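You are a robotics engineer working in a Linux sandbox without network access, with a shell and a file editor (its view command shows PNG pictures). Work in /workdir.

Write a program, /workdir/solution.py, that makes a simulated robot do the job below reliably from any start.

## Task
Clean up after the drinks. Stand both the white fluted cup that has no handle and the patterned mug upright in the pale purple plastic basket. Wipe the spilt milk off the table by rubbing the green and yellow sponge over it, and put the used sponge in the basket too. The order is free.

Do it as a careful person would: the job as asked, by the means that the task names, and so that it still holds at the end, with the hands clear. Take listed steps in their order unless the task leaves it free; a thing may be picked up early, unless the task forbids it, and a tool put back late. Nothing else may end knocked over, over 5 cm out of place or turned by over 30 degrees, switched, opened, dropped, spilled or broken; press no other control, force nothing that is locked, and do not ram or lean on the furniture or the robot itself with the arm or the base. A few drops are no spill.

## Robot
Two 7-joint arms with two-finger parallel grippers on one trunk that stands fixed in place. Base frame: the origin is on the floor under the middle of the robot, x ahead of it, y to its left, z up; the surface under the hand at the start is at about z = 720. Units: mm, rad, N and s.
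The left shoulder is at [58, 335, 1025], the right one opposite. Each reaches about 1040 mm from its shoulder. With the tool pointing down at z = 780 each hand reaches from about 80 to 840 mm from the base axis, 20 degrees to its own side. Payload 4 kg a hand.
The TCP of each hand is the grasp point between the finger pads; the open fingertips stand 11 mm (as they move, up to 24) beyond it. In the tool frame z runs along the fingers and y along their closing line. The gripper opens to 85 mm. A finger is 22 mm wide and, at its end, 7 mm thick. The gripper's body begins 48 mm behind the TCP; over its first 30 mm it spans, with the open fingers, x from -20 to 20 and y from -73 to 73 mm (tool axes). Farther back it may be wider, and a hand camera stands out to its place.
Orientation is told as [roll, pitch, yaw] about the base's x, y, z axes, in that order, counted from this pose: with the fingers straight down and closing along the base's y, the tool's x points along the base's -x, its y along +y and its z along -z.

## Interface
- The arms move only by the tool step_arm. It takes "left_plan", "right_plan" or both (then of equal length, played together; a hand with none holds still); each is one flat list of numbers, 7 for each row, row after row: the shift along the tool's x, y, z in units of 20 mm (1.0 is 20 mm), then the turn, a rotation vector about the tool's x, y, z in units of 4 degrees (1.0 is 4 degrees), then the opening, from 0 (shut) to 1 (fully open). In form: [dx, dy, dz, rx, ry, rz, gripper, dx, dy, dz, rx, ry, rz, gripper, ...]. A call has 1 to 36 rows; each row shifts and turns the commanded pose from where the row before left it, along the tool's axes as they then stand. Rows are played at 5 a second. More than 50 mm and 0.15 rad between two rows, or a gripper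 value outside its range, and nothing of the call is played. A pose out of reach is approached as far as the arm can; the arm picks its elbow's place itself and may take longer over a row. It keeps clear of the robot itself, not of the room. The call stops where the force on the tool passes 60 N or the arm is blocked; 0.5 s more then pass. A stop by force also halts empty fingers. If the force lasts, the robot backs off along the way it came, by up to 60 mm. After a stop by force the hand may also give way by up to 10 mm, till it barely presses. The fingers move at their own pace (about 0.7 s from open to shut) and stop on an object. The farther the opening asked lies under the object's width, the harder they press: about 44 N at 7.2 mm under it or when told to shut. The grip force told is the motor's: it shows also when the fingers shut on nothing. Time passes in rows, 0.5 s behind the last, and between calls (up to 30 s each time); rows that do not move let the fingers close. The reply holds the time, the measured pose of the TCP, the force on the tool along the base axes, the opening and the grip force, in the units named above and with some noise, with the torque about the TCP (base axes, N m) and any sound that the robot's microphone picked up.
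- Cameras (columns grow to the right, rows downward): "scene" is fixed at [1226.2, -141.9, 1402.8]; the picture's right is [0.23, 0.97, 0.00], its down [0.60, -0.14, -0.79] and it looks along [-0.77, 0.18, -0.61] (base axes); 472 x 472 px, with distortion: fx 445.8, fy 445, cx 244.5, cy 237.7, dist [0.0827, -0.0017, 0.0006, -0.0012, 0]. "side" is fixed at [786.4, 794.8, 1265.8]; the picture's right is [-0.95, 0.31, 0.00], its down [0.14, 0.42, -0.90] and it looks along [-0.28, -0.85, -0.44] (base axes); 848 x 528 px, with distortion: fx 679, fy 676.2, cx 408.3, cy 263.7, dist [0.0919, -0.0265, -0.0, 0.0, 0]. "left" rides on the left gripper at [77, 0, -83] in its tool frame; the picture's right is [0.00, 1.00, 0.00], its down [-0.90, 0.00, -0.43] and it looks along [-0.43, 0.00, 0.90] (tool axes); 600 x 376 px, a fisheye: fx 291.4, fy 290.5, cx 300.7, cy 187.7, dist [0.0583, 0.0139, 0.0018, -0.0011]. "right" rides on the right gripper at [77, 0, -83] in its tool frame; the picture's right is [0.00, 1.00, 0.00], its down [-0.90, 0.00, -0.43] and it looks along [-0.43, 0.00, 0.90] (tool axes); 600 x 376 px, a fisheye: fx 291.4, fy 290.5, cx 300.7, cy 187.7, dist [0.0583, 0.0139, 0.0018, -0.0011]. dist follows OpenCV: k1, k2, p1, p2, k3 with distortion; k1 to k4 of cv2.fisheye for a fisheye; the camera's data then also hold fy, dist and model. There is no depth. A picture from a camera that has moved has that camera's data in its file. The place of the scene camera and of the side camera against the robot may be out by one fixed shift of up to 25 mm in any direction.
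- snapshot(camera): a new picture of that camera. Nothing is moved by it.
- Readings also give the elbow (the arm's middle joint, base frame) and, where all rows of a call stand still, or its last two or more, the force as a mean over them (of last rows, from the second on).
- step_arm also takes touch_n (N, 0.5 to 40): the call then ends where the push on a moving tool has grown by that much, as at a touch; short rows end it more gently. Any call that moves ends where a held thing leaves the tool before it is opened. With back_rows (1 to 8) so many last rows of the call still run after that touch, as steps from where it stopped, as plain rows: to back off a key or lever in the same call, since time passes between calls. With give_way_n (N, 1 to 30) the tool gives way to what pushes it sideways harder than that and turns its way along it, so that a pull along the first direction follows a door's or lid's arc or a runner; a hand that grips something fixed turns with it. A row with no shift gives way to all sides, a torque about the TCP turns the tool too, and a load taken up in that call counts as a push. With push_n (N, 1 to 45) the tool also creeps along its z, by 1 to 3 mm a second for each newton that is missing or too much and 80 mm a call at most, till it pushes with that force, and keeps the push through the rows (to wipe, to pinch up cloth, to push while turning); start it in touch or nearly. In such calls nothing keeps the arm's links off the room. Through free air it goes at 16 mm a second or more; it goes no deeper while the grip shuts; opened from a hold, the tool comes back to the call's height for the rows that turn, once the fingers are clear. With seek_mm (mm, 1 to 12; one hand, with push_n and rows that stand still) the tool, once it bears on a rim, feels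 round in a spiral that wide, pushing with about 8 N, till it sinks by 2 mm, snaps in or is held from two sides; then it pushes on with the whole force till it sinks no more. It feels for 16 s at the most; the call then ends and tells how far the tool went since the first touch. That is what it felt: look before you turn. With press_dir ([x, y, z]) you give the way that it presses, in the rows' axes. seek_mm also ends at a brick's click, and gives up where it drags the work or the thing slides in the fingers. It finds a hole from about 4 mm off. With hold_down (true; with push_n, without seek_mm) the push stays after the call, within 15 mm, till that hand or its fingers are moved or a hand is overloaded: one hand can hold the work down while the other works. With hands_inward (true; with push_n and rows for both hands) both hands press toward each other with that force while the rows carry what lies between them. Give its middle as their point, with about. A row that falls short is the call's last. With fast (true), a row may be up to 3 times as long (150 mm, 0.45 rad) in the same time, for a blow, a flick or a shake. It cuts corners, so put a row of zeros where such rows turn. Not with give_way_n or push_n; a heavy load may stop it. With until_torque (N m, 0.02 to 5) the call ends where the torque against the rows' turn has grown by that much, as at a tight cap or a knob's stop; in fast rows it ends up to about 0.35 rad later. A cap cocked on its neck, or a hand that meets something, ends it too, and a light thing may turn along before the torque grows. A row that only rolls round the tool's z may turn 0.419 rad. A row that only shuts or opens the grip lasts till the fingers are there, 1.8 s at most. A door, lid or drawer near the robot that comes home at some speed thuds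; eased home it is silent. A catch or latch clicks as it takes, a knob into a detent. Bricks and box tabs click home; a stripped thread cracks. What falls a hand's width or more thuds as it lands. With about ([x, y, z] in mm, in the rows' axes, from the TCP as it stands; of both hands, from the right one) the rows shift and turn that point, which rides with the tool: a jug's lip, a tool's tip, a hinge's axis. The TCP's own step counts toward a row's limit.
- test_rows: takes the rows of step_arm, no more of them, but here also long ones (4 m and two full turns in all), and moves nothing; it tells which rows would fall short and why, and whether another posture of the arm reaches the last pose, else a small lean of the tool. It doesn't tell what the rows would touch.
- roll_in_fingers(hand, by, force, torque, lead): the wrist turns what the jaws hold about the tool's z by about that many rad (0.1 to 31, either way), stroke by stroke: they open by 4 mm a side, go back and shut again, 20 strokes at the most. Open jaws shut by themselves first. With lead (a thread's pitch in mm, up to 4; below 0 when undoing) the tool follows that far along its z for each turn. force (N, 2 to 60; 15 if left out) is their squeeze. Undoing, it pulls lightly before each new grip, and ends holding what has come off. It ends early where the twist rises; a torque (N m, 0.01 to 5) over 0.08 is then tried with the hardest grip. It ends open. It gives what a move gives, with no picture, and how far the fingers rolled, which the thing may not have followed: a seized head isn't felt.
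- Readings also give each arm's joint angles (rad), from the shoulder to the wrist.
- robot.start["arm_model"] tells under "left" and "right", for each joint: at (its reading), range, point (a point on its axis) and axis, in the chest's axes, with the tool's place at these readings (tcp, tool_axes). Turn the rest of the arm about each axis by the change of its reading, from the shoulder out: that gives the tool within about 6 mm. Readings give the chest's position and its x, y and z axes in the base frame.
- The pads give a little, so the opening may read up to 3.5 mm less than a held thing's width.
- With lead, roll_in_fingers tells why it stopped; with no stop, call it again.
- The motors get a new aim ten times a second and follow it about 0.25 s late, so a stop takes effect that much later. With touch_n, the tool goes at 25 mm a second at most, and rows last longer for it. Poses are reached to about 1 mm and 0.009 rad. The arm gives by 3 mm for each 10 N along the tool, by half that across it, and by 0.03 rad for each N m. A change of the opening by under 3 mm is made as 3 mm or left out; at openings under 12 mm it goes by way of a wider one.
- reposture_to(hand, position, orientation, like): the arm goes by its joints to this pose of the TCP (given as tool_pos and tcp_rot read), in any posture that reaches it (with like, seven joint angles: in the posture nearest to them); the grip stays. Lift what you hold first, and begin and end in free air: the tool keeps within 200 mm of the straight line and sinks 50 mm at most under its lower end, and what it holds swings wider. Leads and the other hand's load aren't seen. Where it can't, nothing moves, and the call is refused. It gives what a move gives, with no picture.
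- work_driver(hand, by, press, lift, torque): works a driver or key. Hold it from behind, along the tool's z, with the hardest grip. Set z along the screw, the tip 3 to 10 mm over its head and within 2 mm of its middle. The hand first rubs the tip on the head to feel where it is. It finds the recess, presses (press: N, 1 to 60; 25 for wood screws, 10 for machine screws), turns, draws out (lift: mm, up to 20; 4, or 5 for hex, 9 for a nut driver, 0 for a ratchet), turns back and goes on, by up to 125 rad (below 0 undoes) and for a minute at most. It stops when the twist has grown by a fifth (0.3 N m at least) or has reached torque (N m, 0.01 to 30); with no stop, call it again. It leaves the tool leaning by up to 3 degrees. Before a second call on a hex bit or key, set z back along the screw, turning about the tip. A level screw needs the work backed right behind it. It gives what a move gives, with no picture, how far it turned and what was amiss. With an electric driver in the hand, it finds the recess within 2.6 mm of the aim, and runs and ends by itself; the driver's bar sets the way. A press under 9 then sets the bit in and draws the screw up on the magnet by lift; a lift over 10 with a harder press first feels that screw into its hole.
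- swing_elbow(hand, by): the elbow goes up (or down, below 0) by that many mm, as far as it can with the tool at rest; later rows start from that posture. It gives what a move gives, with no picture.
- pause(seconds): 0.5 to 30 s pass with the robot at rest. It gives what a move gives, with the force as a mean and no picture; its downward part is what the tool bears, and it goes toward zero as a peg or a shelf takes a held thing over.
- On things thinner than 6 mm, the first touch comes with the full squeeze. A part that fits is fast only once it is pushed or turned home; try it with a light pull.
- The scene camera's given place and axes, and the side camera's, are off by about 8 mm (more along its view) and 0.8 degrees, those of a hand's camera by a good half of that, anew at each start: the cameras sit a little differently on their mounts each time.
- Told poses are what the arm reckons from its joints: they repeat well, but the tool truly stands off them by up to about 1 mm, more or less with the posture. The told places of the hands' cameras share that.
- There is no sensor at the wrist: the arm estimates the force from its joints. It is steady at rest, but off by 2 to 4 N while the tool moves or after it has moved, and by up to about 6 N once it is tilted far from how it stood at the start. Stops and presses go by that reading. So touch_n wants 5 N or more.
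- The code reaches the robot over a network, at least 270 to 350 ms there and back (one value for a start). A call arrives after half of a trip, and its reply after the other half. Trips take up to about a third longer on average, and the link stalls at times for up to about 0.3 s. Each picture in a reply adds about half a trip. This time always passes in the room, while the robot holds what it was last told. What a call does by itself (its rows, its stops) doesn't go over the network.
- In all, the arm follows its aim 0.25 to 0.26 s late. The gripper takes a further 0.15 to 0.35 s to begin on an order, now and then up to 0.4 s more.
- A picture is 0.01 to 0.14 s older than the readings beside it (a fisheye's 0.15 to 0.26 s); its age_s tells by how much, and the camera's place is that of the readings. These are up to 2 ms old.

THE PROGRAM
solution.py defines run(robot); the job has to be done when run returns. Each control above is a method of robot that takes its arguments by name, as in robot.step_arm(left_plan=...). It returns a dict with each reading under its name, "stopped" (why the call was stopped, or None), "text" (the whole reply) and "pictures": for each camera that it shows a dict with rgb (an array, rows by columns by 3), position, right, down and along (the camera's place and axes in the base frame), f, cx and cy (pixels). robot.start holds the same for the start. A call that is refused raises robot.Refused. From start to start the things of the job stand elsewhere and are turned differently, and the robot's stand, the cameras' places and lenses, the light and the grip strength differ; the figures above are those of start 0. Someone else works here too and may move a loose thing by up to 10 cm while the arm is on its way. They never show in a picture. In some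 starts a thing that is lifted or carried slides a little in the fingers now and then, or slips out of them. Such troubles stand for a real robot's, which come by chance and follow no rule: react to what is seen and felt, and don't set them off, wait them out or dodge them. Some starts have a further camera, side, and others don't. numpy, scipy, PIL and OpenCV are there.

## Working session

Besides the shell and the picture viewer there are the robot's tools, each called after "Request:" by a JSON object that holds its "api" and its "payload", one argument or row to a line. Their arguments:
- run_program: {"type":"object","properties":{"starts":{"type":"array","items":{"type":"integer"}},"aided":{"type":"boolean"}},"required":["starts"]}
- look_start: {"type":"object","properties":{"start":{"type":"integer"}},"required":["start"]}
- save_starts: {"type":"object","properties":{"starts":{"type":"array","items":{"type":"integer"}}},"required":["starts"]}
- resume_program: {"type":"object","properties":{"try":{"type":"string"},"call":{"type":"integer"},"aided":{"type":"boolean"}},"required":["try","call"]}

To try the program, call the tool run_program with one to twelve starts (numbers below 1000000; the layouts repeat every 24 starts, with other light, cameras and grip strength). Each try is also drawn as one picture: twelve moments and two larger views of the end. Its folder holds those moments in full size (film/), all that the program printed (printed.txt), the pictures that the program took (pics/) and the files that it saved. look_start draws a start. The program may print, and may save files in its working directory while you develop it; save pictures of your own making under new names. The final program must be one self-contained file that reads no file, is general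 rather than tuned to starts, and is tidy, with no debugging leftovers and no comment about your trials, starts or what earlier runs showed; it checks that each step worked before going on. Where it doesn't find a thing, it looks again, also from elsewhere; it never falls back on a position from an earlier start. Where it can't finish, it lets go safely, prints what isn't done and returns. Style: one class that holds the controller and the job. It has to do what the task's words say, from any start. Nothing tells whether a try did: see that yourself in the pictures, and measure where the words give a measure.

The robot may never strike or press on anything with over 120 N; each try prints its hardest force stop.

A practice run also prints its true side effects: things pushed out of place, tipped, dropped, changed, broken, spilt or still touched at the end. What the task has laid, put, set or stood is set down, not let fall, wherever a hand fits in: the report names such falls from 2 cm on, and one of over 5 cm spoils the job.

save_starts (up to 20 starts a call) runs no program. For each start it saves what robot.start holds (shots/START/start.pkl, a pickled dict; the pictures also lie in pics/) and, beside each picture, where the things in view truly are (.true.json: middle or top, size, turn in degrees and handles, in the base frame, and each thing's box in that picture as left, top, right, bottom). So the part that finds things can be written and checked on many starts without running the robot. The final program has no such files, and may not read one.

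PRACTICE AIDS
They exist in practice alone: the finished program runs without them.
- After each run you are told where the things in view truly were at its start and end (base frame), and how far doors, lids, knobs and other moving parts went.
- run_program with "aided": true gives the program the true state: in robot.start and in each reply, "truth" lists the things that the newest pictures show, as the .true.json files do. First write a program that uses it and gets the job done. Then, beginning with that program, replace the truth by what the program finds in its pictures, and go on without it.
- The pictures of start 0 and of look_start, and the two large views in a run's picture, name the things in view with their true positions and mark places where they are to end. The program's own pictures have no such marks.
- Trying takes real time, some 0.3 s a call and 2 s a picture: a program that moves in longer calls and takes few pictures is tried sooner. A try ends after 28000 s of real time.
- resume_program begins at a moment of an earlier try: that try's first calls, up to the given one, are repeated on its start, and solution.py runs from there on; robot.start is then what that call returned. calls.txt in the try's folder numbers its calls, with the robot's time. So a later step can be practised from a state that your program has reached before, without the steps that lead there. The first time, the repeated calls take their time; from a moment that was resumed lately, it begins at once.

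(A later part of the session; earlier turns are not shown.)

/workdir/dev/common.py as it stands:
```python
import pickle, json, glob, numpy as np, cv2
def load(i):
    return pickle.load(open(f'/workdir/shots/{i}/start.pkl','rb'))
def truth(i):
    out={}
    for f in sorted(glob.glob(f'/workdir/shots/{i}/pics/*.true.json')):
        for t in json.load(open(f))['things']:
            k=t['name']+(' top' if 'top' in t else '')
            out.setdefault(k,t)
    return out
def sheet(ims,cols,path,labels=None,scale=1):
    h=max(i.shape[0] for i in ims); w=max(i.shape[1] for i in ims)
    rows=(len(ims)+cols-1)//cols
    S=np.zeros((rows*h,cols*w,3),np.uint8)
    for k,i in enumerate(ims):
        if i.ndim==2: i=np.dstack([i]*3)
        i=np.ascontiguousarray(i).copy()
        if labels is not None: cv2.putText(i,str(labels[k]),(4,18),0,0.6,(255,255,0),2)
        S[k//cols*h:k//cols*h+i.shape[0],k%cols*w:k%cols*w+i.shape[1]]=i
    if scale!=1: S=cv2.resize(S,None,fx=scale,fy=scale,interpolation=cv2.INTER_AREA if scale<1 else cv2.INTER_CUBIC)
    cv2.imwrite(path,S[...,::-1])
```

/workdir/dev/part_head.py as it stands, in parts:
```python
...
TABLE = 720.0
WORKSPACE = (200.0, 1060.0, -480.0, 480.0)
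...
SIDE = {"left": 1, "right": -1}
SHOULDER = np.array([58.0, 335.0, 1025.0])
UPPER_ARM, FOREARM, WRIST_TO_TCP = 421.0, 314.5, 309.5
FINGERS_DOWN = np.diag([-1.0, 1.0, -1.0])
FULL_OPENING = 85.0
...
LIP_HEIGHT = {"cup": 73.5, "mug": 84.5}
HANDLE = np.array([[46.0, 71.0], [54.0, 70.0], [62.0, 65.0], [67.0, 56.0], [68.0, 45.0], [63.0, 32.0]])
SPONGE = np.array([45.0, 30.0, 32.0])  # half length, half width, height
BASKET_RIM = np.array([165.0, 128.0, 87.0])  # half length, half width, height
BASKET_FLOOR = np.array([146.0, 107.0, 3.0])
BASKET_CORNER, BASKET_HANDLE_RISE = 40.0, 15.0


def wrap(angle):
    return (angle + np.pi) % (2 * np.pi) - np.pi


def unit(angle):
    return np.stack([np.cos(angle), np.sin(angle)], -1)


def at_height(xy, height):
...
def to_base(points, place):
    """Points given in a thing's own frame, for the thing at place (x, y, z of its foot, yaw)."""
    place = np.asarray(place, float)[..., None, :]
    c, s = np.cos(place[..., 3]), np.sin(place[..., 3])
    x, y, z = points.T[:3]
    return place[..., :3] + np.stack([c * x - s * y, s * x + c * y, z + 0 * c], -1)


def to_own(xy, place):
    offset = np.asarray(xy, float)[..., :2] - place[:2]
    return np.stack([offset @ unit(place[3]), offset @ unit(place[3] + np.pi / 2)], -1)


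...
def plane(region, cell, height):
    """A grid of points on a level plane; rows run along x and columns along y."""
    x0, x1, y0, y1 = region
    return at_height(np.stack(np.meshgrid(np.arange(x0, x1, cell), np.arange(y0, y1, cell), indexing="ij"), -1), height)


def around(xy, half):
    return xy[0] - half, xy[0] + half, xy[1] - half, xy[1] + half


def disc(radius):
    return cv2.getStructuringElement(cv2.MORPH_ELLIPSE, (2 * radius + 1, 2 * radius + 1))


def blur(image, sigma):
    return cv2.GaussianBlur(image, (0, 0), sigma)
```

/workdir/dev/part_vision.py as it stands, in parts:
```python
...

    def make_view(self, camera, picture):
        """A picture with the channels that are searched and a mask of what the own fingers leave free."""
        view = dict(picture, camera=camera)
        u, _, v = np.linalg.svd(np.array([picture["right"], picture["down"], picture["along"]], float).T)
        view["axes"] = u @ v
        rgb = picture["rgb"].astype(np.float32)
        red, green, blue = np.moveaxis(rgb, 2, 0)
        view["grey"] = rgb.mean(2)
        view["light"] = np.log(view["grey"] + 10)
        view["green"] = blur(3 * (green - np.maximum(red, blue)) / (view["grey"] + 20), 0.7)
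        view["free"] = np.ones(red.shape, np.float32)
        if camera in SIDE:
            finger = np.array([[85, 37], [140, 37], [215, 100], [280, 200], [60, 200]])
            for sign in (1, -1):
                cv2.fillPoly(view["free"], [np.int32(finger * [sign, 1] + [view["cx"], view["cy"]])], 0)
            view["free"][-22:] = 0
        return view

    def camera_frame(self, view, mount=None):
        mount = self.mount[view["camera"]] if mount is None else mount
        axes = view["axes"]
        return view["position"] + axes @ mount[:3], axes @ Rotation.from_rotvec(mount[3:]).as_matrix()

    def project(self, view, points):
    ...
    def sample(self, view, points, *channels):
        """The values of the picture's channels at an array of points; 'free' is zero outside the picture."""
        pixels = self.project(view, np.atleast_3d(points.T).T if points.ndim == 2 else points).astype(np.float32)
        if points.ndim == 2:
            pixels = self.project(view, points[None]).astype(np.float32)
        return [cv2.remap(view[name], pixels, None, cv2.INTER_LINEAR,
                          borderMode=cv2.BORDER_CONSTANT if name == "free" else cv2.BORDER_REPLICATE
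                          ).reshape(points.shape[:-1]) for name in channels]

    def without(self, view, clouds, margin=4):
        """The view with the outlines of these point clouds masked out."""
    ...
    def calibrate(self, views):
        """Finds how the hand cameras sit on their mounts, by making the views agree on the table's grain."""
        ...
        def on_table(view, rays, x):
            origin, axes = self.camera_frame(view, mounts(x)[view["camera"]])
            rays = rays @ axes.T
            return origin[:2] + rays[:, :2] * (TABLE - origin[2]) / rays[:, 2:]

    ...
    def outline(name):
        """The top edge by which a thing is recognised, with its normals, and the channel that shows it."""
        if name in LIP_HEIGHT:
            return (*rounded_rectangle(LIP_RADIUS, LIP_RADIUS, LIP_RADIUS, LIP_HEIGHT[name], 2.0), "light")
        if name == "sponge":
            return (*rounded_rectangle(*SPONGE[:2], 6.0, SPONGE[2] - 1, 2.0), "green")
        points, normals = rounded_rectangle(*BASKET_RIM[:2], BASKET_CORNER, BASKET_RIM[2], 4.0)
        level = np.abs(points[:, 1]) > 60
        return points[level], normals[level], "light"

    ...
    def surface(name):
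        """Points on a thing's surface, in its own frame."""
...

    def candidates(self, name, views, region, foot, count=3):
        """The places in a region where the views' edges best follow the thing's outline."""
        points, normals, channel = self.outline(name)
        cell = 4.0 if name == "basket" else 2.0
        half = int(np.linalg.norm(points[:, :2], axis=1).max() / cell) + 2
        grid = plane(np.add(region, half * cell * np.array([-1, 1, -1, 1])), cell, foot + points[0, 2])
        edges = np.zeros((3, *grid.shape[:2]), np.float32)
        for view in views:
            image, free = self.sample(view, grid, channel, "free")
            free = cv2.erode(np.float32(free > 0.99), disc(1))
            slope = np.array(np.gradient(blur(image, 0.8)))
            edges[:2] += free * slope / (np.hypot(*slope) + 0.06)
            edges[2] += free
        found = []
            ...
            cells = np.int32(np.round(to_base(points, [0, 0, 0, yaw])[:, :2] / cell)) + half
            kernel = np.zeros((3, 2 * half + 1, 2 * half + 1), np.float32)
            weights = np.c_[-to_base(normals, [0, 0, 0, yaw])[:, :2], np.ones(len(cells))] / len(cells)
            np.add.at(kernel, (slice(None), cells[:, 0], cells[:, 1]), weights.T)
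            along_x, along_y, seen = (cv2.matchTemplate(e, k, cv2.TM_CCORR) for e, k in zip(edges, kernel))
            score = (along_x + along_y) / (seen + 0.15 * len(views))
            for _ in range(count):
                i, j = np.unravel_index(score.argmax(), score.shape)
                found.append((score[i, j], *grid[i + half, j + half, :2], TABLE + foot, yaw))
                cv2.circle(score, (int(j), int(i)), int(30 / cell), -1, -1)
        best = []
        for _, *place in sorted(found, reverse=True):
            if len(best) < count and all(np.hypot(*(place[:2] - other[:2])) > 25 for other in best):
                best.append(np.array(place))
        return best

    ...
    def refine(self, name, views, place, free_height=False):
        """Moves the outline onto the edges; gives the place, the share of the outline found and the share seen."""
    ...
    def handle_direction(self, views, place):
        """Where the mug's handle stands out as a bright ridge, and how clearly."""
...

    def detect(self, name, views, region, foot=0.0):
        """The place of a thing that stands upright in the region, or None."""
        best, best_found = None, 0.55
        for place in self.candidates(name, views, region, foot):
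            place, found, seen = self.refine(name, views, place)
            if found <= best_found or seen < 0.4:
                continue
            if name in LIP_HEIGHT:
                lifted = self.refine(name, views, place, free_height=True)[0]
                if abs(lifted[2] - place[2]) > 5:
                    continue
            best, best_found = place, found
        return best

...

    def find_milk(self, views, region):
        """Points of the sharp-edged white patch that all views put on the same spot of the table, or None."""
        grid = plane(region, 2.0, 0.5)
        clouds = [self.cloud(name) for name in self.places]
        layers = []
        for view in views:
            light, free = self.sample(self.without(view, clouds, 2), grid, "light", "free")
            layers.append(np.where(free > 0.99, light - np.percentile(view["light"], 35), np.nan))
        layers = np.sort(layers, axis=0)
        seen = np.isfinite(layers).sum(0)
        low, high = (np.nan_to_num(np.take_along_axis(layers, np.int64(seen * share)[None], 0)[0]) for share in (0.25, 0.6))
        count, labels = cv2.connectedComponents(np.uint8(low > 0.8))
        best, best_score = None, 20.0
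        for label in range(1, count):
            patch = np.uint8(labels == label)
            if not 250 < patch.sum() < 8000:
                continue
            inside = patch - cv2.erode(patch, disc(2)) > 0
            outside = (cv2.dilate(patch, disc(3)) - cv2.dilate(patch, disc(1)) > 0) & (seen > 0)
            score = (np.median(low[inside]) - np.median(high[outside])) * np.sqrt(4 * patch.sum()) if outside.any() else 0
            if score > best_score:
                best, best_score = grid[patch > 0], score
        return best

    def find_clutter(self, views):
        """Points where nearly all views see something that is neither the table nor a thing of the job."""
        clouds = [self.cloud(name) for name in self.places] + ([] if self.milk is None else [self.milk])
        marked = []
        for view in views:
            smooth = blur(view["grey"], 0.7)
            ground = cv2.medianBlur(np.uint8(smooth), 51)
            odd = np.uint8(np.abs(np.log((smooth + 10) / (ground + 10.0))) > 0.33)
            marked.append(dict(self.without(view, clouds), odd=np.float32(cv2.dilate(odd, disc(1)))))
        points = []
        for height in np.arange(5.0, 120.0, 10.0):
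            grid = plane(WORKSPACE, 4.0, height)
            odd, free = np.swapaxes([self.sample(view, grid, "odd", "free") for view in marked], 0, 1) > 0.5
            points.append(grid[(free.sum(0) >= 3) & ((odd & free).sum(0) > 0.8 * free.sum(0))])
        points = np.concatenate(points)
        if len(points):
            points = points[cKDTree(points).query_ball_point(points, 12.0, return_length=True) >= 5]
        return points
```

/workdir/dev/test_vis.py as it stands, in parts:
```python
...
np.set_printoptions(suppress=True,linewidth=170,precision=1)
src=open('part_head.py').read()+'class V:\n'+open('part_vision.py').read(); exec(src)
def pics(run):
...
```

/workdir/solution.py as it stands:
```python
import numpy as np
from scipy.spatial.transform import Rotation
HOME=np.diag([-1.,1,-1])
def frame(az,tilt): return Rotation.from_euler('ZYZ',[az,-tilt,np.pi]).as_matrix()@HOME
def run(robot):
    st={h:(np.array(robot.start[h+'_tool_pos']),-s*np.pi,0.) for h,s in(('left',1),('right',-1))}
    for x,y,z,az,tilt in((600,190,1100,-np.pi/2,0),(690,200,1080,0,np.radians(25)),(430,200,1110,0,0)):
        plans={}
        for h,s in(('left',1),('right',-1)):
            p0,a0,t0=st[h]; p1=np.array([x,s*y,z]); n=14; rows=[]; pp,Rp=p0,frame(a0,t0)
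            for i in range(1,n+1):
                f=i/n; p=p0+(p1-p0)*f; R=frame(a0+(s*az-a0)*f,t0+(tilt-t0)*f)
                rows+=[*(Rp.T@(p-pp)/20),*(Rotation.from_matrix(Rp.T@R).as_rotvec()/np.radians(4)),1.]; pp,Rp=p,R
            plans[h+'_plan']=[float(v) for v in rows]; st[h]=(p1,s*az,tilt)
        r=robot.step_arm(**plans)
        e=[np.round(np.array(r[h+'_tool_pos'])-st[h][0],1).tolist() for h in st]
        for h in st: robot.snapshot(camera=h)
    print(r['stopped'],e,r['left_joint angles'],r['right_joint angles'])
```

View /workdir/dev/a.png

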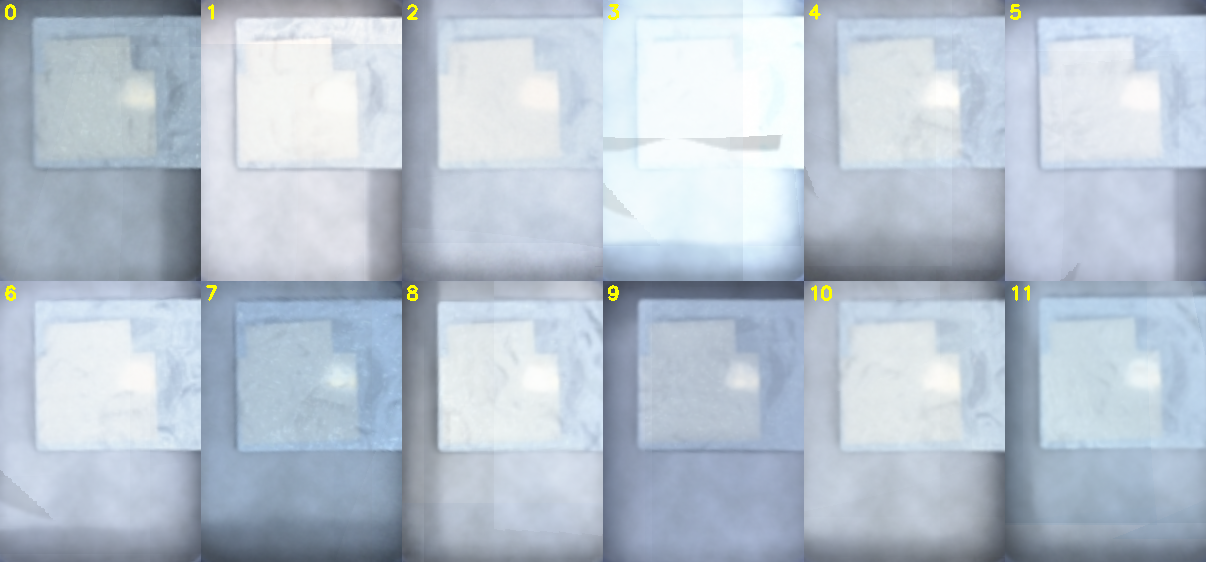

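```bash
cd /workdir/dev && python - <<'E'
import re
h=open('part_head.py').read()
h=h.replace('SPONGE = np.array([45.0, 30.0, 32.0])','SPONGE = np.array([48.0, 33.0, 32.0])')
h=h.replace('''BASKET_CORNER, BASKET_HANDLE_RISE = 40.0, 15.0
''','''BASKET_CORNER, BASKET_HANDLE_RISE = 40.0, 15.0

# How they are handled.
GRASP_HEIGHT = {"cup": 53.0, "mug": 64.0, "sponge": 31.0}
GRASP_OPENING = {"cup": 58.0, "mug": 58.0, "sponge": 37.0}
LIFT = 130.0
HEADINGS = np.radians(np.arange(-210, 211, 10))
LEANS = np.radians([0, 8, 16, 24, 30, 36, 42, 48, 54])
WIPE_LEAN, WIPE_FORCE, WIPE_PASSES = np.radians(25), 6.0, 8
HOOK_OPENING = 45.0
''')
h=h.rstrip()+'''


def lattice(*axes):
    """Every combination of the rows of these arrays, joined along the last axis."""
    axes = [np.asarray(axis, float).reshape(len(axis), -1) for axis in axes]
    indices = np.meshgrid(*(np.arange(len(axis)) for axis in axes), indexing="ij")
    return np.concatenate([axis[index] for axis, index in zip(axes, indices)], -1)


def tool_axes(poses):
    heading, lean = poses[..., 3], poses[..., 4]
    ahead, c, s = unit(heading), np.cos(lean)[..., None], np.sin(lean)[..., None]
    x, z = np.concatenate([ahead * c, s], -1), np.concatenate([ahead * s, -c], -1)
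    return np.stack([x, np.cross(z, x), z], -1)


def shifted(poses, ahead=0.0, left=0.0, up=0.0):
    poses = np.array(poses, float)
    poses[..., :2] += np.asarray(ahead)[..., None] * unit(poses[..., 3])
    poses[..., :2] += np.asarray(left)[..., None] * unit(poses[..., 3] + np.pi / 2)
    poses[..., 2] += up
    return poses


def crowding(clearance):
    """The cost of passing so near to something."""
    return np.where(clearance < 2, np.inf, (np.maximum(24 - clearance, 0) / 10) ** 2)


'''
open('part_head.py','w').write(h)
v=open('part_vision.py').read()
v=v.replace('''        pixels = self.project(view, np.atleast_3d(points.T).T if points.ndim == 2 else points).astype(np.float32)
        if points.ndim == 2:
            pixels = self.project(view, points[None]).astype(np.float32)
''','''        pixels = self.project(view, points.reshape(-1, *points.shape[-2:])).astype(np.float32)
''')
v=v.replace('SPONGE[2] - 1, 2.0), "green")','SPONGE[2] - 2.5, 2.0), "green")')
a=v.index('    def make_view'); b=v.index('    def camera_frame')
v=v[:a]+'''    def make_view(self, hand, picture):
        """A picture with the channels that are searched and a mask of what the own fingers leave free."""
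        view = dict(picture, hand=hand)
        u, _, v = np.linalg.svd(np.array([picture["right"], picture["down"], picture["along"]], float).T)
        view["axes"] = u @ v
        rgb = picture["rgb"].astype(np.float32)
        red, green, blue = np.moveaxis(rgb, 2, 0)
        view["grey"] = rgb.mean(2)
        view["light"] = np.log(view["grey"] + 10)
        view["green"] = blur(3 * (green - np.maximum(red, blue)) / (view["grey"] + 20), 0.7)
        view["warm"] = blur(np.log((red + 10) / (blue + 10)), 0.7)
        view["free"] = np.ones(red.shape, np.float32)
        shut = 1 - self.gap(hand) / FULL_OPENING
        finger = (np.array([[85, 37], [140, 37], [215, 100], [280, 200], [60, 200]])
                  - shut * np.array([[110, 25], [100, 25], [90, 25], [70, 0], [100, 0]]))
        for sign in (1, -1):
            cv2.fillPoly(view["free"], [np.int32(finger * [sign, 1] + [view["cx"], view["cy"]])], 0)
        view["free"][-22:] = 0
        return view

    def look(self, hand):
        view = self.make_view(hand, self.robot.snapshot(camera=hand)["pictures"][hand])
        if self.held and hand == self.active:
            return self.without(view, [to_base(self.surface(self.held), self.held_place(self.pose[hand]))], 8)
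        return view

'''+v[b:]
v=v.replace('view["camera"]','view["hand"]')
a=v.index('    def detect'); b=v.index('    def find_milk')
v=v[:a]+'''    def stands_at(self, name, views, place):
        """The refined place if the views show the thing upright there, and how well they do."""
        place, found, seen = self.refine(name, views, place)
        if found < 0.5 or seen < 0.3:
            return None, 0.0
        if name != "basket":
            lifted, found, _ = self.refine(name, views, place, free_height=True)
            foot = self.foot_height(name, lifted)
            if abs(lifted[2] - TABLE - foot) > (5 if name in LIP_HEIGHT else 9):
                return None, 0.0
            place[2] = TABLE + foot
        return (place, found) if found > 0.7 else (None, 0.0)

    def detect(self, name, views, region):
        """The place of a thing that stands upright in the region, or None."""
        fits = [self.stands_at(name, views, place) for place in self.candidates(name, views, region)]
        return max(fits, key=lambda fit: fit[1])[0]

    def bare_end(self, views, place):
        """The basket's place, turned so that its x axis points away from the warm white paper on its floor."""
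        floor = to_base(lattice(np.r_[-100:-35:4, 40:105:4], np.arange(-48, 49, 4), [5]).reshape(-1, 3), place)
        ahead = to_own(floor, place)[:, 0] > 0
        total, seen = np.zeros(len(floor)), np.zeros(len(floor))
        for view in views:
            warm, free = self.sample(view, floor, "warm", "free")
            sight = view["position"] - floor
            at_rim = to_own(floor + sight * (BASKET_RIM[2] + BASKET_HANDLE_RISE) / sight[:, 2:], place)
            free = (free > 0.99) & (np.abs(at_rim) < BASKET_RIM[:2] - 16).all(-1)
            if min(free[ahead].sum(), free[~ahead].sum()) > 30:
                total += free * (warm - (warm[free & ahead].mean() + warm[free & ~ahead].mean()) / 2)
                seen += free
        if not seen.any():
            return None
        return place if total[ahead].sum() < 0 else np.r_[place[:3], wrap(place[3] + np.pi)]

'''+v[b:]
v=v.replace('def candidates(self, name, views, region, foot, count=3):','def candidates(self, name, views, region, count=3):')
v=v.replace('cell, foot + points[0, 2])','cell, points[0, 2])').replace('TABLE + foot, yaw))','TABLE, yaw))')
a=v.index('    def find_clutter')
v=v[:a]+'''    def find_clutter(self, views):
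        """Points where nearly all views see something that is neither the table nor a thing of the job."""
        clouds = [self.cloud(name) for name in self.places] + ([] if self.milk is None else [self.milk])
        marked = []
        for view in views:
            odd = np.zeros(view["free"].shape, bool)
            for channel, limit in ((blur(view["light"], 0.7) - 2, 0.33), (view["warm"] + 2, 0.2)):
                odd |= np.abs(channel - cv2.medianBlur(np.uint8(np.clip(channel * 64, 0, 255)), 51) / 64) > limit
            marked.append(dict(self.without(view, clouds), odd=np.float32(cv2.dilate(np.uint8(odd), disc(1)))))
        points = []
        for height in np.arange(5.0, 120.0, 10.0):
            grid = plane(WORKSPACE, 4.0, height)
            odd, free = np.swapaxes([self.sample(view, grid, "odd", "free") for view in marked], 0, 1) > 0.5
            points.append(grid[(free.sum(0) >= 3) & ((odd & free).sum(0) > 0.8 * free.sum(0))])
        points = np.concatenate(points)
        if len(points) and clouds:
            points = points[cKDTree(np.concatenate(clouds)[:, :2]).query(points[:, :2])[0] > 20]
        if len(points):
            points = points[cKDTree(points).query_ball_point(points, 12.0, return_length=True) >= 5]
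        return points

'''
open('part_vision.py','w').write(v)
E
cat > part_init.py <<'E'
class CleanUp:
    """Finds the things with the hand cameras, plans each move clear of the rest, and checks every step."""

    def __init__(self, robot):
        self.robot = robot
        self.reading = robot.start
        self.opening = {hand: FULL_OPENING for hand in SIDE}
        self.mount = {hand: np.zeros(6) for hand in SIDE}
        self.aim, self.pose = {}, {}
        self.active = None
        self.held, self.hold = None, None
        self.places = {}
        self.milk, self.wiped = None, False
        self.clutter = np.zeros((0, 3))
        self.on_table = []
        for hand in SIDE:
            self.take_measured_pose(hand)

E
cat > part_motion.py <<'E'
    # ------------------------------------------------------------------ moving

    def gap(self, hand):
        return self.reading[hand + "_finger_gap"]

    def measured(self, hand):
        axes = Rotation.from_euler("xyz", self.reading[hand + "_tcp_rot"]).as_matrix() @ FINGERS_DOWN
        return np.array(self.reading[hand + "_tool_pos"], float), axes

    def take_measured_pose(self, hand):
        position, axes = self.aim[hand] = self.measured(hand)
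        arm = position - SHOULDER * [1, SIDE[hand], 1]
        wound = np.arctan2(arm[1], arm[0]) - SIDE[hand] * self.reading[hand + "_joint angles"][6]
        heading = wound + wrap(np.arctan2(axes[0, 1], -axes[1, 1]) - wound)
        self.pose[hand] = np.r_[position, heading, np.arctan2(axes[:2, 2] @ unit(heading), -axes[2, 2])]

    def rows(self, hand, poses, step):
        """The rows of step_arm that lead through the poses, and the pose at the end of each."""
        rows, passed, start = [], [], self.pose[hand]
        position, axes = self.aim[hand]
        for goal in poses:
            count = max(np.linalg.norm((goal - start)[:3]) / step, np.linalg.norm((goal - start)[3:]) / 0.13, 1)
            for pose in np.linspace(start, goal, int(np.ceil(count)) + 1)[1:]:
                turn = Rotation.from_matrix(axes.T @ tool_axes(pose)).as_rotvec()
                parts = int(np.linalg.norm(turn) / 0.145) + 1
                for _ in range(parts):
                    shift = (pose[:3] - position) @ axes / parts
                    rows.append([*shift / 20, *turn / parts / np.radians(4), self.opening[hand] / FULL_OPENING])
                    passed.append(pose)
                    axes = axes @ Rotation.from_rotvec(turn / parts).as_matrix()
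                position = pose[:3]
            start = goal
        return rows, passed

    def play(self, paths, step=42.0, **options):
        """Moves the hands through their poses together; tells why they stopped early, or None."""
        plans = {hand: self.rows(hand, poses, step) for hand, poses in paths.items()}
        length = max(len(rows) for rows, _ in plans.values())
        for hand, (rows, passed) in plans.items():
            passed += passed[-1:] * (length - len(rows))
            rows += [[0.0] * 6 + rows[-1][6:]] * (length - len(rows))
        for first in range(0, length, 36):
            chunk = {hand + "_plan": np.ravel(rows[first:first + 36]).tolist() for hand, (rows, _) in plans.items()}
            self.reading = self.robot.step_arm(**chunk, **options)
            stopped = self.reading["stopped"]
            for hand, (_, passed) in plans.items():
                pose = self.pose[hand] = passed[first:first + 36][-1]
                self.aim[hand] = pose[:3], tool_axes(pose)
                position, axes = self.measured(hand)
                error = np.linalg.norm(position - pose[:3]) + 150 * np.linalg.norm(axes - tool_axes(pose))
                if stopped or "push_n" in options or error > 8:
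                    self.take_measured_pose(hand)
                if error > 25 and not stopped and "push_n" not in options:
                    stopped = f"the {hand} arm fell short"
            if stopped:
                return stopped
        return None

    def move(self, hand, *poses, **options):
        stopped = self.play({hand: poses}, **options)
        if stopped:
            raise RuntimeError(stopped)

    def feel(self, hand, pose, force=8.0):
        """Goes slowly to the pose or to the first touch; tells how far short of the pose the hand is."""
        stopped = self.play({hand: [pose]}, step=10.0, touch_n=force)
        if self.held and not self.grips():
            raise RuntimeError(f"the {self.held} left the fingers")
        return np.linalg.norm(self.pose[hand][:3] - pose[:3]) if stopped else 0.0

    def set_opening(self, hand, opening):
        self.opening[hand] = opening
        self.play({hand: [self.pose[hand]] * 3})

    def rise(self, hand):
        """Goes straight up until the hand, and what it holds, is above everything on the table."""
        height = TABLE + LIFT + (GRASP_HEIGHT["sponge"] if self.held is None else -self.hold[2])
        if self.pose[hand][2] < height - 5:
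            self.move(hand, shifted(self.pose[hand], up=height - self.pose[hand][2]), step=25.0)

    @staticmethod
    def slack(hand, poses):
        """How far the arm, with its elbow up, is from its limits and from a straight wrist (about in rad)."""
        _, closing, fingers = np.moveaxis(tool_axes(poses), -1, 0)
        arm = poses[..., :3] - WRIST_TO_TCP * fingers - SHOULDER * [1, SIDE[hand], 1]
        span = np.linalg.norm(arm, axis=-1)
        azimuth = np.arctan2(arm[..., 1], arm[..., 0])
        at_wrist = np.arccos(np.clip((span ** 2 + FOREARM ** 2 - UPPER_ARM ** 2) / (2 * span * FOREARM), -1, 1))
        dip = at_wrist - np.arcsin(arm[..., 2] / span)
        _, across, forearm = np.moveaxis(tool_axes(np.stack([azimuth] * 4 + [np.pi / 2 - dip], -1)), -1, 0)
        hinge = np.cross(fingers, forearm)
        bend = np.arccos((fingers * forearm).sum(-1))
        twist = np.arctan2((fingers * across).sum(-1), (hinge * across).sum(-1))
        roll = np.arctan2((np.cross(closing, hinge) * fingers).sum(-1), (closing * hinge).sum(-1))
        roll = poses[..., 3] - azimuth + wrap(roll - poses[..., 3] + azimuth)
        return np.min([(724 - span) / 100, (span - 290) / 100, bend - 0.25, 1.95 - bend,
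                       2.0 - np.abs(twist), 2.6 - np.abs(roll)], axis=0)

    def route(self, hand, start, goal, loaded):
        """The shortest way through one more pose that keeps the posture sound, and whether it does."""
        middle = (start + goal) / 2
        shoulder = SHOULDER[:2] * [1, SIDE[hand]]
        outward = (middle[:2] - shoulder) / np.linalg.norm(middle[:2] - shoulder)
        spots = [middle[:2], start[:2], goal[:2], *(shoulder + np.outer([450, 550, 650, 750], outward))]
        leans = [middle[4]] if loaded else [middle[4], start[4], goal[4], 0.0]
        vias = lattice(spots, [middle[2]], np.linspace(start[3], goal[3], 5), leans).reshape(-1, 5)
        paths = np.concatenate([np.linspace(start, vias, 12), np.linspace(vias, goal, 12)])
        slack = self.slack(hand, paths)
        lack = np.maximum(min(slack[0, 0], slack[-1, 0], 0.05) - slack.min(0), 0)
        length = np.linalg.norm(np.diff(paths, axis=0) * [1, 1, 1, 300, 300], axis=-1).sum(0)
        best = (length + 10000 * lack).argmin()
        return [vias[best], goal], lack[best] < 0.08

    def untangle(self, hand):
        """Brings an empty arm that is folded the wrong way back to its elbow-up posture."""
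        joints = self.reading[hand + "_joint angles"]
        if joints[1] > -0.2 and abs(joints[2]) < 1.5 and abs(joints[4]) < 2.4 and joints[5] > 0:
            return
        pose = np.array([450.0, 280.0 * SIDE[hand], 1080.0, 0.0, 0.0])
        orientation = Rotation.from_matrix(tool_axes(pose) @ FINGERS_DOWN).as_euler("xyz")
        self.reading = self.robot.reposture_to(hand=hand, position=pose[:3].tolist(), orientation=orientation.tolist(),
                                               like=[0.1, 0.3, 0.0, 1.5, 0.0, 1.3, -0.1])
        self.take_measured_pose(hand)

    def park(self, hands):
        rest = {hand: np.array([330.0, 540.0 * SIDE[hand], 1080.0, 0.0, 0.0]) for hand in hands}
        paths = {hand: self.route(hand, self.pose[hand], pose, False)[0]
                 for hand, pose in rest.items() if np.linalg.norm(self.pose[hand][:3] - pose[:3]) > 30}
        stopped = paths and self.play(paths)
        if stopped:
            raise RuntimeError(stopped)

    def travel(self, hand, goal):
        """Takes a hand to a pose above the things, with the other arm out of its way."""
        self.park(set(SIDE) - {hand})
        self.active = hand
        self.rise(hand)
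        self.move(hand, *self.route(hand, self.pose[hand], goal, self.held is not None)[0])

E
cat > part_plan.py <<'E'
    # ------------------------------------------------------------------ planning

    @staticmethod
    def hand_spheres(gap):
        """The hand as spheres (x, y, z, radius) in the tool's frame."""
        y, tip = gap / 2, np.sqrt(57.15 ** 2 - (gap / 2 - 4.9) ** 2) - 32
        finger = np.array([[7, y + 3.5, tip - 4, 4.5], [7, y + 3.5, tip - 16, 4.5], [7, y + 5, tip - 28, 6],
                           [6, y + 14, tip - 42, 9], [11, y + 24, tip - 52, 9], [9, y / 2 + 43, tip - 72, 11]])
        body = [[0, 0, -100, 39], [0, 45, -95, 22], [0, -45, -95, 22], [0, 0, -150, 44], [0, 0, -200, 48],
                [0, 0, -260, 48], [55, 0, -110, 22], [88, 0, -100, 30], [-52, 0, -115, 18]]
        return np.concatenate([finger * [a, b, 1, 1] for a in (1, -1) for b in (1, -1)] + [body])

    def obstacles(self, but=None):
        return np.concatenate([self.cloud(name) for name in self.places if name != but] + [self.clutter])

    def hand_cost(self, hand, poses, gap, obstacles, lift=LIFT):
        """The cost of going down to each pose from above: infinite if out of reach or blocked."""
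        slack = np.minimum(self.slack(hand, poses), self.slack(hand, shifted(poses, up=lift)))
        cost = np.where(slack < 0, np.inf, (np.maximum(0.3 - slack, 0) / 0.25) ** 2 + 4 * poses[..., 4] ** 2)
        valid = poses[np.isfinite(cost)]
        if len(valid):
            spheres = self.hand_spheres(gap)
            centres = valid[:, None, :3] + spheres[:, :3] @ np.swapaxes(tool_axes(valid), 1, 2)
            tree = cKDTree(obstacles)
            distance = np.min([tree.query(centres + [0, 0, up], distance_upper_bound=75)[0] for up in (0, 22, 44)], 0)
            clearance = (distance - spheres[:, 3]).min(1)
            above_table = (centres[..., 2] - spheres[:, 3]).min(1) - TABLE
            cost[np.isfinite(cost)] += np.where(above_table < 2, np.inf, crowding(clearance))
        return cost

    def thing_cost(self, name, places, obstacles):
        points = to_base(self.surface(name)[::2], places)
        return crowding(cKDTree(obstacles).query(points, distance_upper_bound=25)[0].min(-1))

    def in_basket(self, name, place=None):
        place = self.places.get(name) if place is None else place
        if place is None or "basket" not in self.places:
            return False
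        return (np.abs(to_own(place, self.places["basket"])) < BASKET_FLOOR[:2]).all()

    def foot_height(self, name, place):
        if not self.in_basket(name, place):
            return 0.0
        return BASKET_FLOOR[2] + (5.0 if name == "sponge" else 0.0)

    def basket_spots(self, name):
        """Where a thing may be set down in the basket: vessels side by side at the bare end, the sponge opposite."""
        spots = lattice([-75, -55], [-20, 0, 20], [0]) if name == "sponge" else lattice([70, 80, 90], [-60, -51, 51, 60], [0])
        spots = to_base(spots.reshape(-1, 3), self.places["basket"])
        return spots + [0, 0, self.foot_height(name, spots[0])]

    def table_spots(self, name):
        """Free spots, amid those where things have stood, from which one arm can carry on with upright fingers."""
        hull = cv2.convexHull(np.float32(self.on_table))
        spots = np.array([spot for spot in plane(WORKSPACE, 30.0, 0.0).reshape(-1, 3)
                          if cv2.pointPolygonTest(hull, tuple(spot[:2]), True) > -20])
        taken = np.concatenate([self.obstacles(name)] + ([] if self.milk is None else [self.milk]))
        room = np.minimum(cKDTree(taken[:, :2]).query(spots[:, :2])[0], 110)
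        goal = self.milk.mean(0) if name == "sponge" and self.milk is not None else self.basket_spots(name).mean(0)
        shoulders = SHOULDER[:2] * [[1, 1], [1, -1]]
        reach = np.maximum(np.linalg.norm(spots[:, None, :2] - shoulders, axis=-1),
                           np.linalg.norm(goal[:2] - shoulders, axis=-1) - 100).min(1)
        score = room - np.maximum(reach - 660, 0) - 0.03 * np.linalg.norm(spots - goal, axis=1)
        usable = (room > 55) & ~np.array([self.in_basket(name, spot) for spot in spots])
        return spots[usable][np.argsort(-score[usable])[:10]]

    def pick_options(self, hand, name):
        """Grasps by lean and by variant, with their costs."""
        place, obstacles = self.places[name], self.obstacles(name)
        if name == "sponge":
            headings = wrap(place[3]) + lattice(np.arange(-2, 3) * np.pi, np.radians([-12, 0, 12])).sum(-1).ravel()
            variants = lattice(headings, [0, -18]).reshape(-1, 2)
        else:
            variants = lattice(HEADINGS, [0]).reshape(-1, 2)
        poses = lattice(LEANS, [place[:3] + [0, 0, GRASP_HEIGHT[name]]], variants[:, 0])[:, 0][..., [1, 2, 3, 4, 0]]
        poses = shifted(poses, ahead=variants[:, 1])
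        if name == "mug":
            cloud = self.cloud(name)
            obstacles = np.concatenate([obstacles, cloud[np.linalg.norm(cloud[:, :2] - place[:2], axis=1) > 42]])
        if name == "sponge":
            poses[..., 2] -= 4 * np.sin(poses[..., 4])
        cost = self.hand_cost(hand, poses, FULL_OPENING, obstacles) + np.abs(variants[:, 1]) / 18
        if name == "sponge":
            cost += 7 * np.abs(np.sin(poses[..., 3] - place[3]))
        return poses, cost + 0.1 * np.abs(poses[..., 3] - self.pose[hand][3])

    def drop_options(self, hand, name, spots, leans, hold, turns):
        """Poses (by lean, spot and heading) that set a thing on the spots, and their costs for each of the turns
        that it may have against the hand."""
        obstacles = self.obstacles(name)
        poses = shifted(lattice(leans, spots, HEADINGS)[..., [1, 2, 3, 4, 0]], *-np.asarray(hold[:3]))
        yaws = np.radians(np.arange(0, 360, 10))
        fit = self.thing_cost(name, lattice(spots, yaws[:1] if name == "cup" else yaws), obstacles)
        index = np.int64(np.round((np.asarray(turns)[:, None] + HEADINGS) / yaws[1])) % fit.shape[1]
        cost = self.hand_cost(hand, poses, FULL_OPENING, obstacles)
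        return poses, cost[:, None] + np.moveaxis(fit[:, index], 1, 0)

    def plan_transfer(self, name, spots, limit=np.inf):
        """The hand and the grasp with which a thing is best taken to one of the spots, or None."""
        options = []
        for hand in SIDE if len(spots) else ():
            picks, pick_cost = self.pick_options(hand, name)
            usable = np.isfinite(pick_cost).any(1)
            picks, pick_cost = picks[usable], pick_cost[usable]
            if not usable.any():
                continue
            turns = self.places[name][3] - picks[0, :, 3]
            drops, cost = self.drop_options(hand, name, spots, LEANS[usable], [0, 0, -GRASP_HEIGHT[name]], turns)
            cost += pick_cost[..., None, None] + 0.2 * np.abs(picks[0, :, 3, None, None] - HEADINGS)
            cost += 0.0 if hand == self.active else 0.5
            for lean, pick, spot, drop in zip(*np.unravel_index(np.argsort(cost, None)[:60], cost.shape)):
                options.append((cost[lean, pick, spot, drop], hand, picks[lean, pick], drops[lean, spot, drop]))
        for cost, hand, pick, drop in sorted(options, key=lambda option: option[0]):
            if cost < limit and self.route(hand, shifted(pick, up=LIFT), shifted(drop, up=LIFT), True)[1]:
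                return hand, pick
        return None

    def plan_drop(self, spots):
        """The pose in which the held thing is best set on one of the spots, or None."""
        if not len(spots):
            return None
        hand, start = self.active, self.pose[self.active]
        drops, cost = self.drop_options(hand, self.held, spots, start[4:], self.hold, self.hold[3:])
        cost = cost[0, 0] + 0.2 * np.abs(HEADINGS - start[3])
        for index in np.argsort(cost, None)[:60]:
            drop = drops.reshape(-1, 5)[index]
            if np.isfinite(cost.flat[index]) and self.route(hand, start, shifted(drop, up=LIFT), True)[1]:
                return drop
        return None

    def wipe_options(self, hand, lean):
        """For each heading the strokes, along the fingers' closing line, that cover the milk, and their cost."""
        obstacles, plans = self.obstacles("sponge"), []
        for heading in HEADINGS:
            centre = np.r_[self.milk[:, :2].mean(0), TABLE + GRASP_HEIGHT["sponge"], heading, lean]
            own = to_own(self.milk, centre)
            first, last = own[:, 0].min() + 30, own[:, 0].max() - 30
            lanes = np.linspace(first, last, int((last - first) / 55) + 2) if last > first else [(first + last) / 2]
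            ends = [min(own[:, 1].min() + 3, -25), max(own[:, 1].max() - 3, 25)]
            plans.append(np.array([[shifted(centre, lane, end) for end in ends] for lane in lanes]))
        corners = np.array([plan[[0, -1]].reshape(4, 5) for plan in plans])
        cost = self.hand_cost(hand, corners, GRASP_OPENING["sponge"], obstacles)
        cost += self.thing_cost("sponge", corners[..., :4] - [0, 0, GRASP_HEIGHT["sponge"], 0], obstacles)
        return plans, cost.max(1) + 0.5 * np.array([len(plan) for plan in plans])

    def plan_wipe_grasp(self):
        """The hand and the near-upright grasp of the sponge that serve best for wiping, or None."""
        best, best_cost = None, np.inf
        for hand in SIDE:
            picks, pick_cost = self.pick_options(hand, "sponge")
            for k, lean in enumerate(LEANS[LEANS <= WIPE_LEAN]):
                if pick_cost[k].min() < min(best_cost, 4.0):
                    spots = self.basket_spots("sponge")
                    stow = self.drop_options(hand, "sponge", spots, [lean], [0, 0, -GRASP_HEIGHT["sponge"]], [0])[1]
                    cost = pick_cost[k].min() + self.wipe_options(hand, lean)[1].min() + min(stow.min(), 5.0)
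                    if cost < best_cost:
                        best, best_cost = (hand, picks[k, pick_cost[k].argmin()]), cost
        return best

    def plan_hook(self):
        """The hand, the pose behind the sponge and the pose to which it is drawn from there, or None."""
        place, others = self.places["sponge"], self.obstacles("sponge")
        if self.milk is not None:
            others = np.concatenate([others, self.milk])
        best, best_cost = None, np.inf
        for hand in SIDE:
            shoulder = SHOULDER[:2] * [1, SIDE[hand]]
            for heading in np.radians(np.arange(-70, 71, 5)):
                own = to_own(self.cloud("sponge"), np.r_[place[:3], heading])
                behind = own[np.abs(own[:, 1]) < HOOK_OPENING / 2 + 9, 0].max() + 21
                starts = shifted(lattice([np.r_[place[:2], TABLE + 32, heading]], LEANS)[0], ahead=behind)
                cost = self.hand_cost(hand, starts, HOOK_OPENING, others, lift=50.0) + (behind - 54) / 5
                way = place[:2] - np.arange(0.0, 261, 20)[:, None] * unit(heading)
                room = np.minimum.accumulate(cKDTree(others[:, :2]).query(way)[0])
                reach = np.linalg.norm(way - shoulder, axis=1)
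                left = np.where(room > 62, np.maximum(reach - 660, 0) / 15 + crowding(room - 60), np.inf)[3:]
                if cost.min() + left.min() < best_cost:
                    start = starts[cost.argmin()]
                    end = shifted(start, ahead=-20.0 * (left.argmin() + 3) - 10)
                    end[4] = next((lean for lean in LEANS if lean >= min(start[4], 0.25)
                                   and self.slack(hand, np.r_[end[:2], end[2] + LIFT, heading, lean]) > 0), start[4])
                    best, best_cost = (hand, start, end), cost.min() + left.min()
        return best

E
cat > part_job.py <<'E'
    # ------------------------------------------------------------------ keeping track

    def locate(self, name, views, region):
        """Finds a thing anew in the views and notes its place; tells whether it was there."""
        old = self.places.get(name)
        place = None if old is None else self.stands_at(name, views, old)[0]
        if place is None:
            place = self.detect(name, views, region)
        if place is not None and name == "mug":
            yaw, clearness = self.handle_direction(views, place)
            place[3] = yaw if clearness > 0.2 or old is None else old[3]
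        if place is not None and name == "basket":
            if old is None:
                place = self.bare_end(views, place)
            elif abs(wrap(place[3] - old[3])) > np.pi / 2:
                place[3] = wrap(place[3] + np.pi)
        if place is not None:
            self.places[name] = place
            DEBUG(name, place, None if old is None else place - old)
        return place is not None

    def survey(self, shift=0.0):
        """Looks over the whole table with both hands and finds everything."""
        for hand in SIDE:
            self.rise(hand)
            self.untangle(hand)
        views = [self.make_view(hand, self.robot.start["pictures"][hand]) for hand in SIDE] if not self.places else []
        for x, y, z, heading, lean in ((600, 200, 1100, -90, 12), (690, 200, 1080, 0, 25), (430, 200, 1110, 0, 0)):
            goals = {hand: np.array([x, side * (y + shift), z - shift, *np.radians([side * heading, lean])])
                     for hand, side in SIDE.items()}
            stopped = self.play({hand: self.route(hand, self.pose[hand], goals[hand], False)[0] for hand in SIDE})
            if stopped:
                raise RuntimeError(stopped)
            views += [self.look(hand) for hand in SIDE]
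        if not self.places:
            self.calibrate(views)
        for name in ("basket", "cup", "mug", "sponge"):
            if not self.locate(name, views, WORKSPACE):
                self.places.pop(name, None)
            elif name != "basket" and not self.in_basket(name):
                self.on_table.append(self.places[name][:2])
        milk = self.find_milk(views, WORKSPACE)
        if milk is not None:
            self.milk, self.wiped = milk, False
            self.on_table += list(milk[::20, :2])
        self.clutter = self.find_clutter(views)
        DEBUG("survey", self.milk is not None and self.milk.mean(0), len(self.clutter))

    def still_there(self, name, hand, tolerance):
        """Looks at a thing from where the hand is; tells whether it is within the tolerance of its last place."""
        old = self.places[name]
        if not self.locate(name, [self.look(hand)], around(old, 130.0)):
            raise RuntimeError(f"the {name} is not where it was")
        change = self.places[name] - old
        turn = 0.0 if name == "cup" else abs(np.sin(change[3]) if name == "sponge" else wrap(change[3]))
        return np.hypot(*change[:2]) < tolerance and turn < 0.25

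    def held_place(self, pose):
        return np.r_[shifted(pose, *self.hold[:3])[:3], pose[3] + self.hold[3]]

    def grips(self):
        squeeze = self.reading[self.active + "_gripper_force"]
        if self.held == "sponge":
            return squeeze > 2.5
        return self.gap(self.active) > GRASP_OPENING[self.held] + 4

    # ------------------------------------------------------------------ handling

    def pick(self, name, plan):
        """Takes a thing with the grasp that plan() gives, planning anew whenever it turns out to have moved."""
        for _ in range(4):
            choice = plan()
            if choice is None:
                return False
            hand, grasp = choice
            DEBUG("pick", name, hand, grasp[:3], np.degrees(grasp[3:]))
            planned = self.places[name]
            self.opening[hand] = FULL_OPENING
            self.travel(hand, shifted(grasp, ahead=-70 * np.sin(grasp[4]), up=LIFT))
            if not self.still_there(name, hand, 8.0):
                continue
            self.move(hand, shifted(grasp, up=LIFT), shifted(grasp, *to_own(self.places[name], np.r_[planned[:3], grasp[3]]), 48), step=25.0)
            if not self.still_there(name, hand, 6.0):
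                continue
            grasp[:2] += (self.places[name] - planned)[:2]
            self.move(hand, shifted(grasp, up=48))
            if self.feel(hand, grasp) > 4:
                raise RuntimeError(f"the fingers met something on their way to the {name}")
            self.set_opening(hand, GRASP_OPENING[name])
            place = self.places.pop(name)
            self.held, self.hold = name, np.r_[to_own(place, grasp)[0], 0, place[2] - grasp[2], place[3] - grasp[3]]
            if name == "sponge":
                self.hold[3] = 0.0
            DEBUG("gripped", self.gap(hand), self.reading[hand + "_gripper_force"])
            if not self.grips():
                raise RuntimeError(f"the fingers missed the {name}")
            self.look(hand)
            self.rise(hand)
            self.look(hand)
            return True
        raise RuntimeError(f"the {name} keeps moving")

    def release(self):
        hand = self.active
        self.places[self.held] = self.held_place(self.pose[hand])
        self.places[self.held][2] = TABLE + self.foot_height(self.held, self.places[self.held])
        self.held = None
        self.set_opening(hand, FULL_OPENING)
        self.rise(hand)

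    def set_down(self, spots):
        """Sets the held thing down on the best of the spots that spots() gives; tells whether one could be reached."""
        hand, name = self.active, self.held
        for _ in range(4):
            drop = self.plan_drop(spots(name))
            if drop is None:
                return False
            DEBUG("drop", name, hand, drop[:3], np.degrees(drop[3:]))
            self.travel(hand, shifted(drop, up=LIFT))
            if self.in_basket(name, self.held_place(drop)) and not self.still_there("basket", hand, 4.0):
                continue
            short = self.feel(hand, shifted(drop, up=-8), 6.0) - 8
            DEBUG("touch", short, self.gap(hand), self.reading[hand + "_contact_force"])
            if short < 20:
                self.release()
                self.look(hand)
                return True
        raise RuntimeError(f"the {name} meets something on its way down")

    def bring_nearer(self, name):
        """Moves a thing on the table to where the hands can work with it."""
        limit = 7.0 if name == "sponge" and self.plan_hook() else np.inf
        if self.pick(name, lambda: self.plan_transfer(name, self.table_spots(name), limit)):
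            if not self.set_down(self.table_spots):
                raise RuntimeError(f"there is no room to set the {name} down")
        elif name != "sponge" or not self.hook_sponge():
            raise RuntimeError(f"the {name} is out of reach")

    def hook_sponge(self):
        """Draws the sponge nearer with the fingertips behind its far side."""
        for _ in range(4):
            choice = self.plan_hook()
            if choice is None:
                return False
            hand, start, end = choice
            DEBUG("hook", hand, start[:3], np.degrees(start[3:]), end[:3], np.degrees(end[3:]))
            self.opening[hand] = FULL_OPENING
            self.travel(hand, shifted(start, ahead=-100, up=LIFT))
            if not self.still_there("sponge", hand, 5.0):
                continue
            self.opening[hand] = HOOK_OPENING
            self.move(hand, shifted(start, up=50), step=25.0)
            if self.feel(hand, start) > 6:
                raise RuntimeError("the fingers met something behind the sponge")
            self.move(hand, end, step=12.0)
            self.opening[hand] = FULL_OPENING
            self.move(hand, shifted(end, ahead=8, up=20), shifted(end, ahead=-40, up=LIFT), step=25.0)
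            self.places["sponge"][:2] += (end - start)[:2]
            self.still_there("sponge", hand, 5.0)
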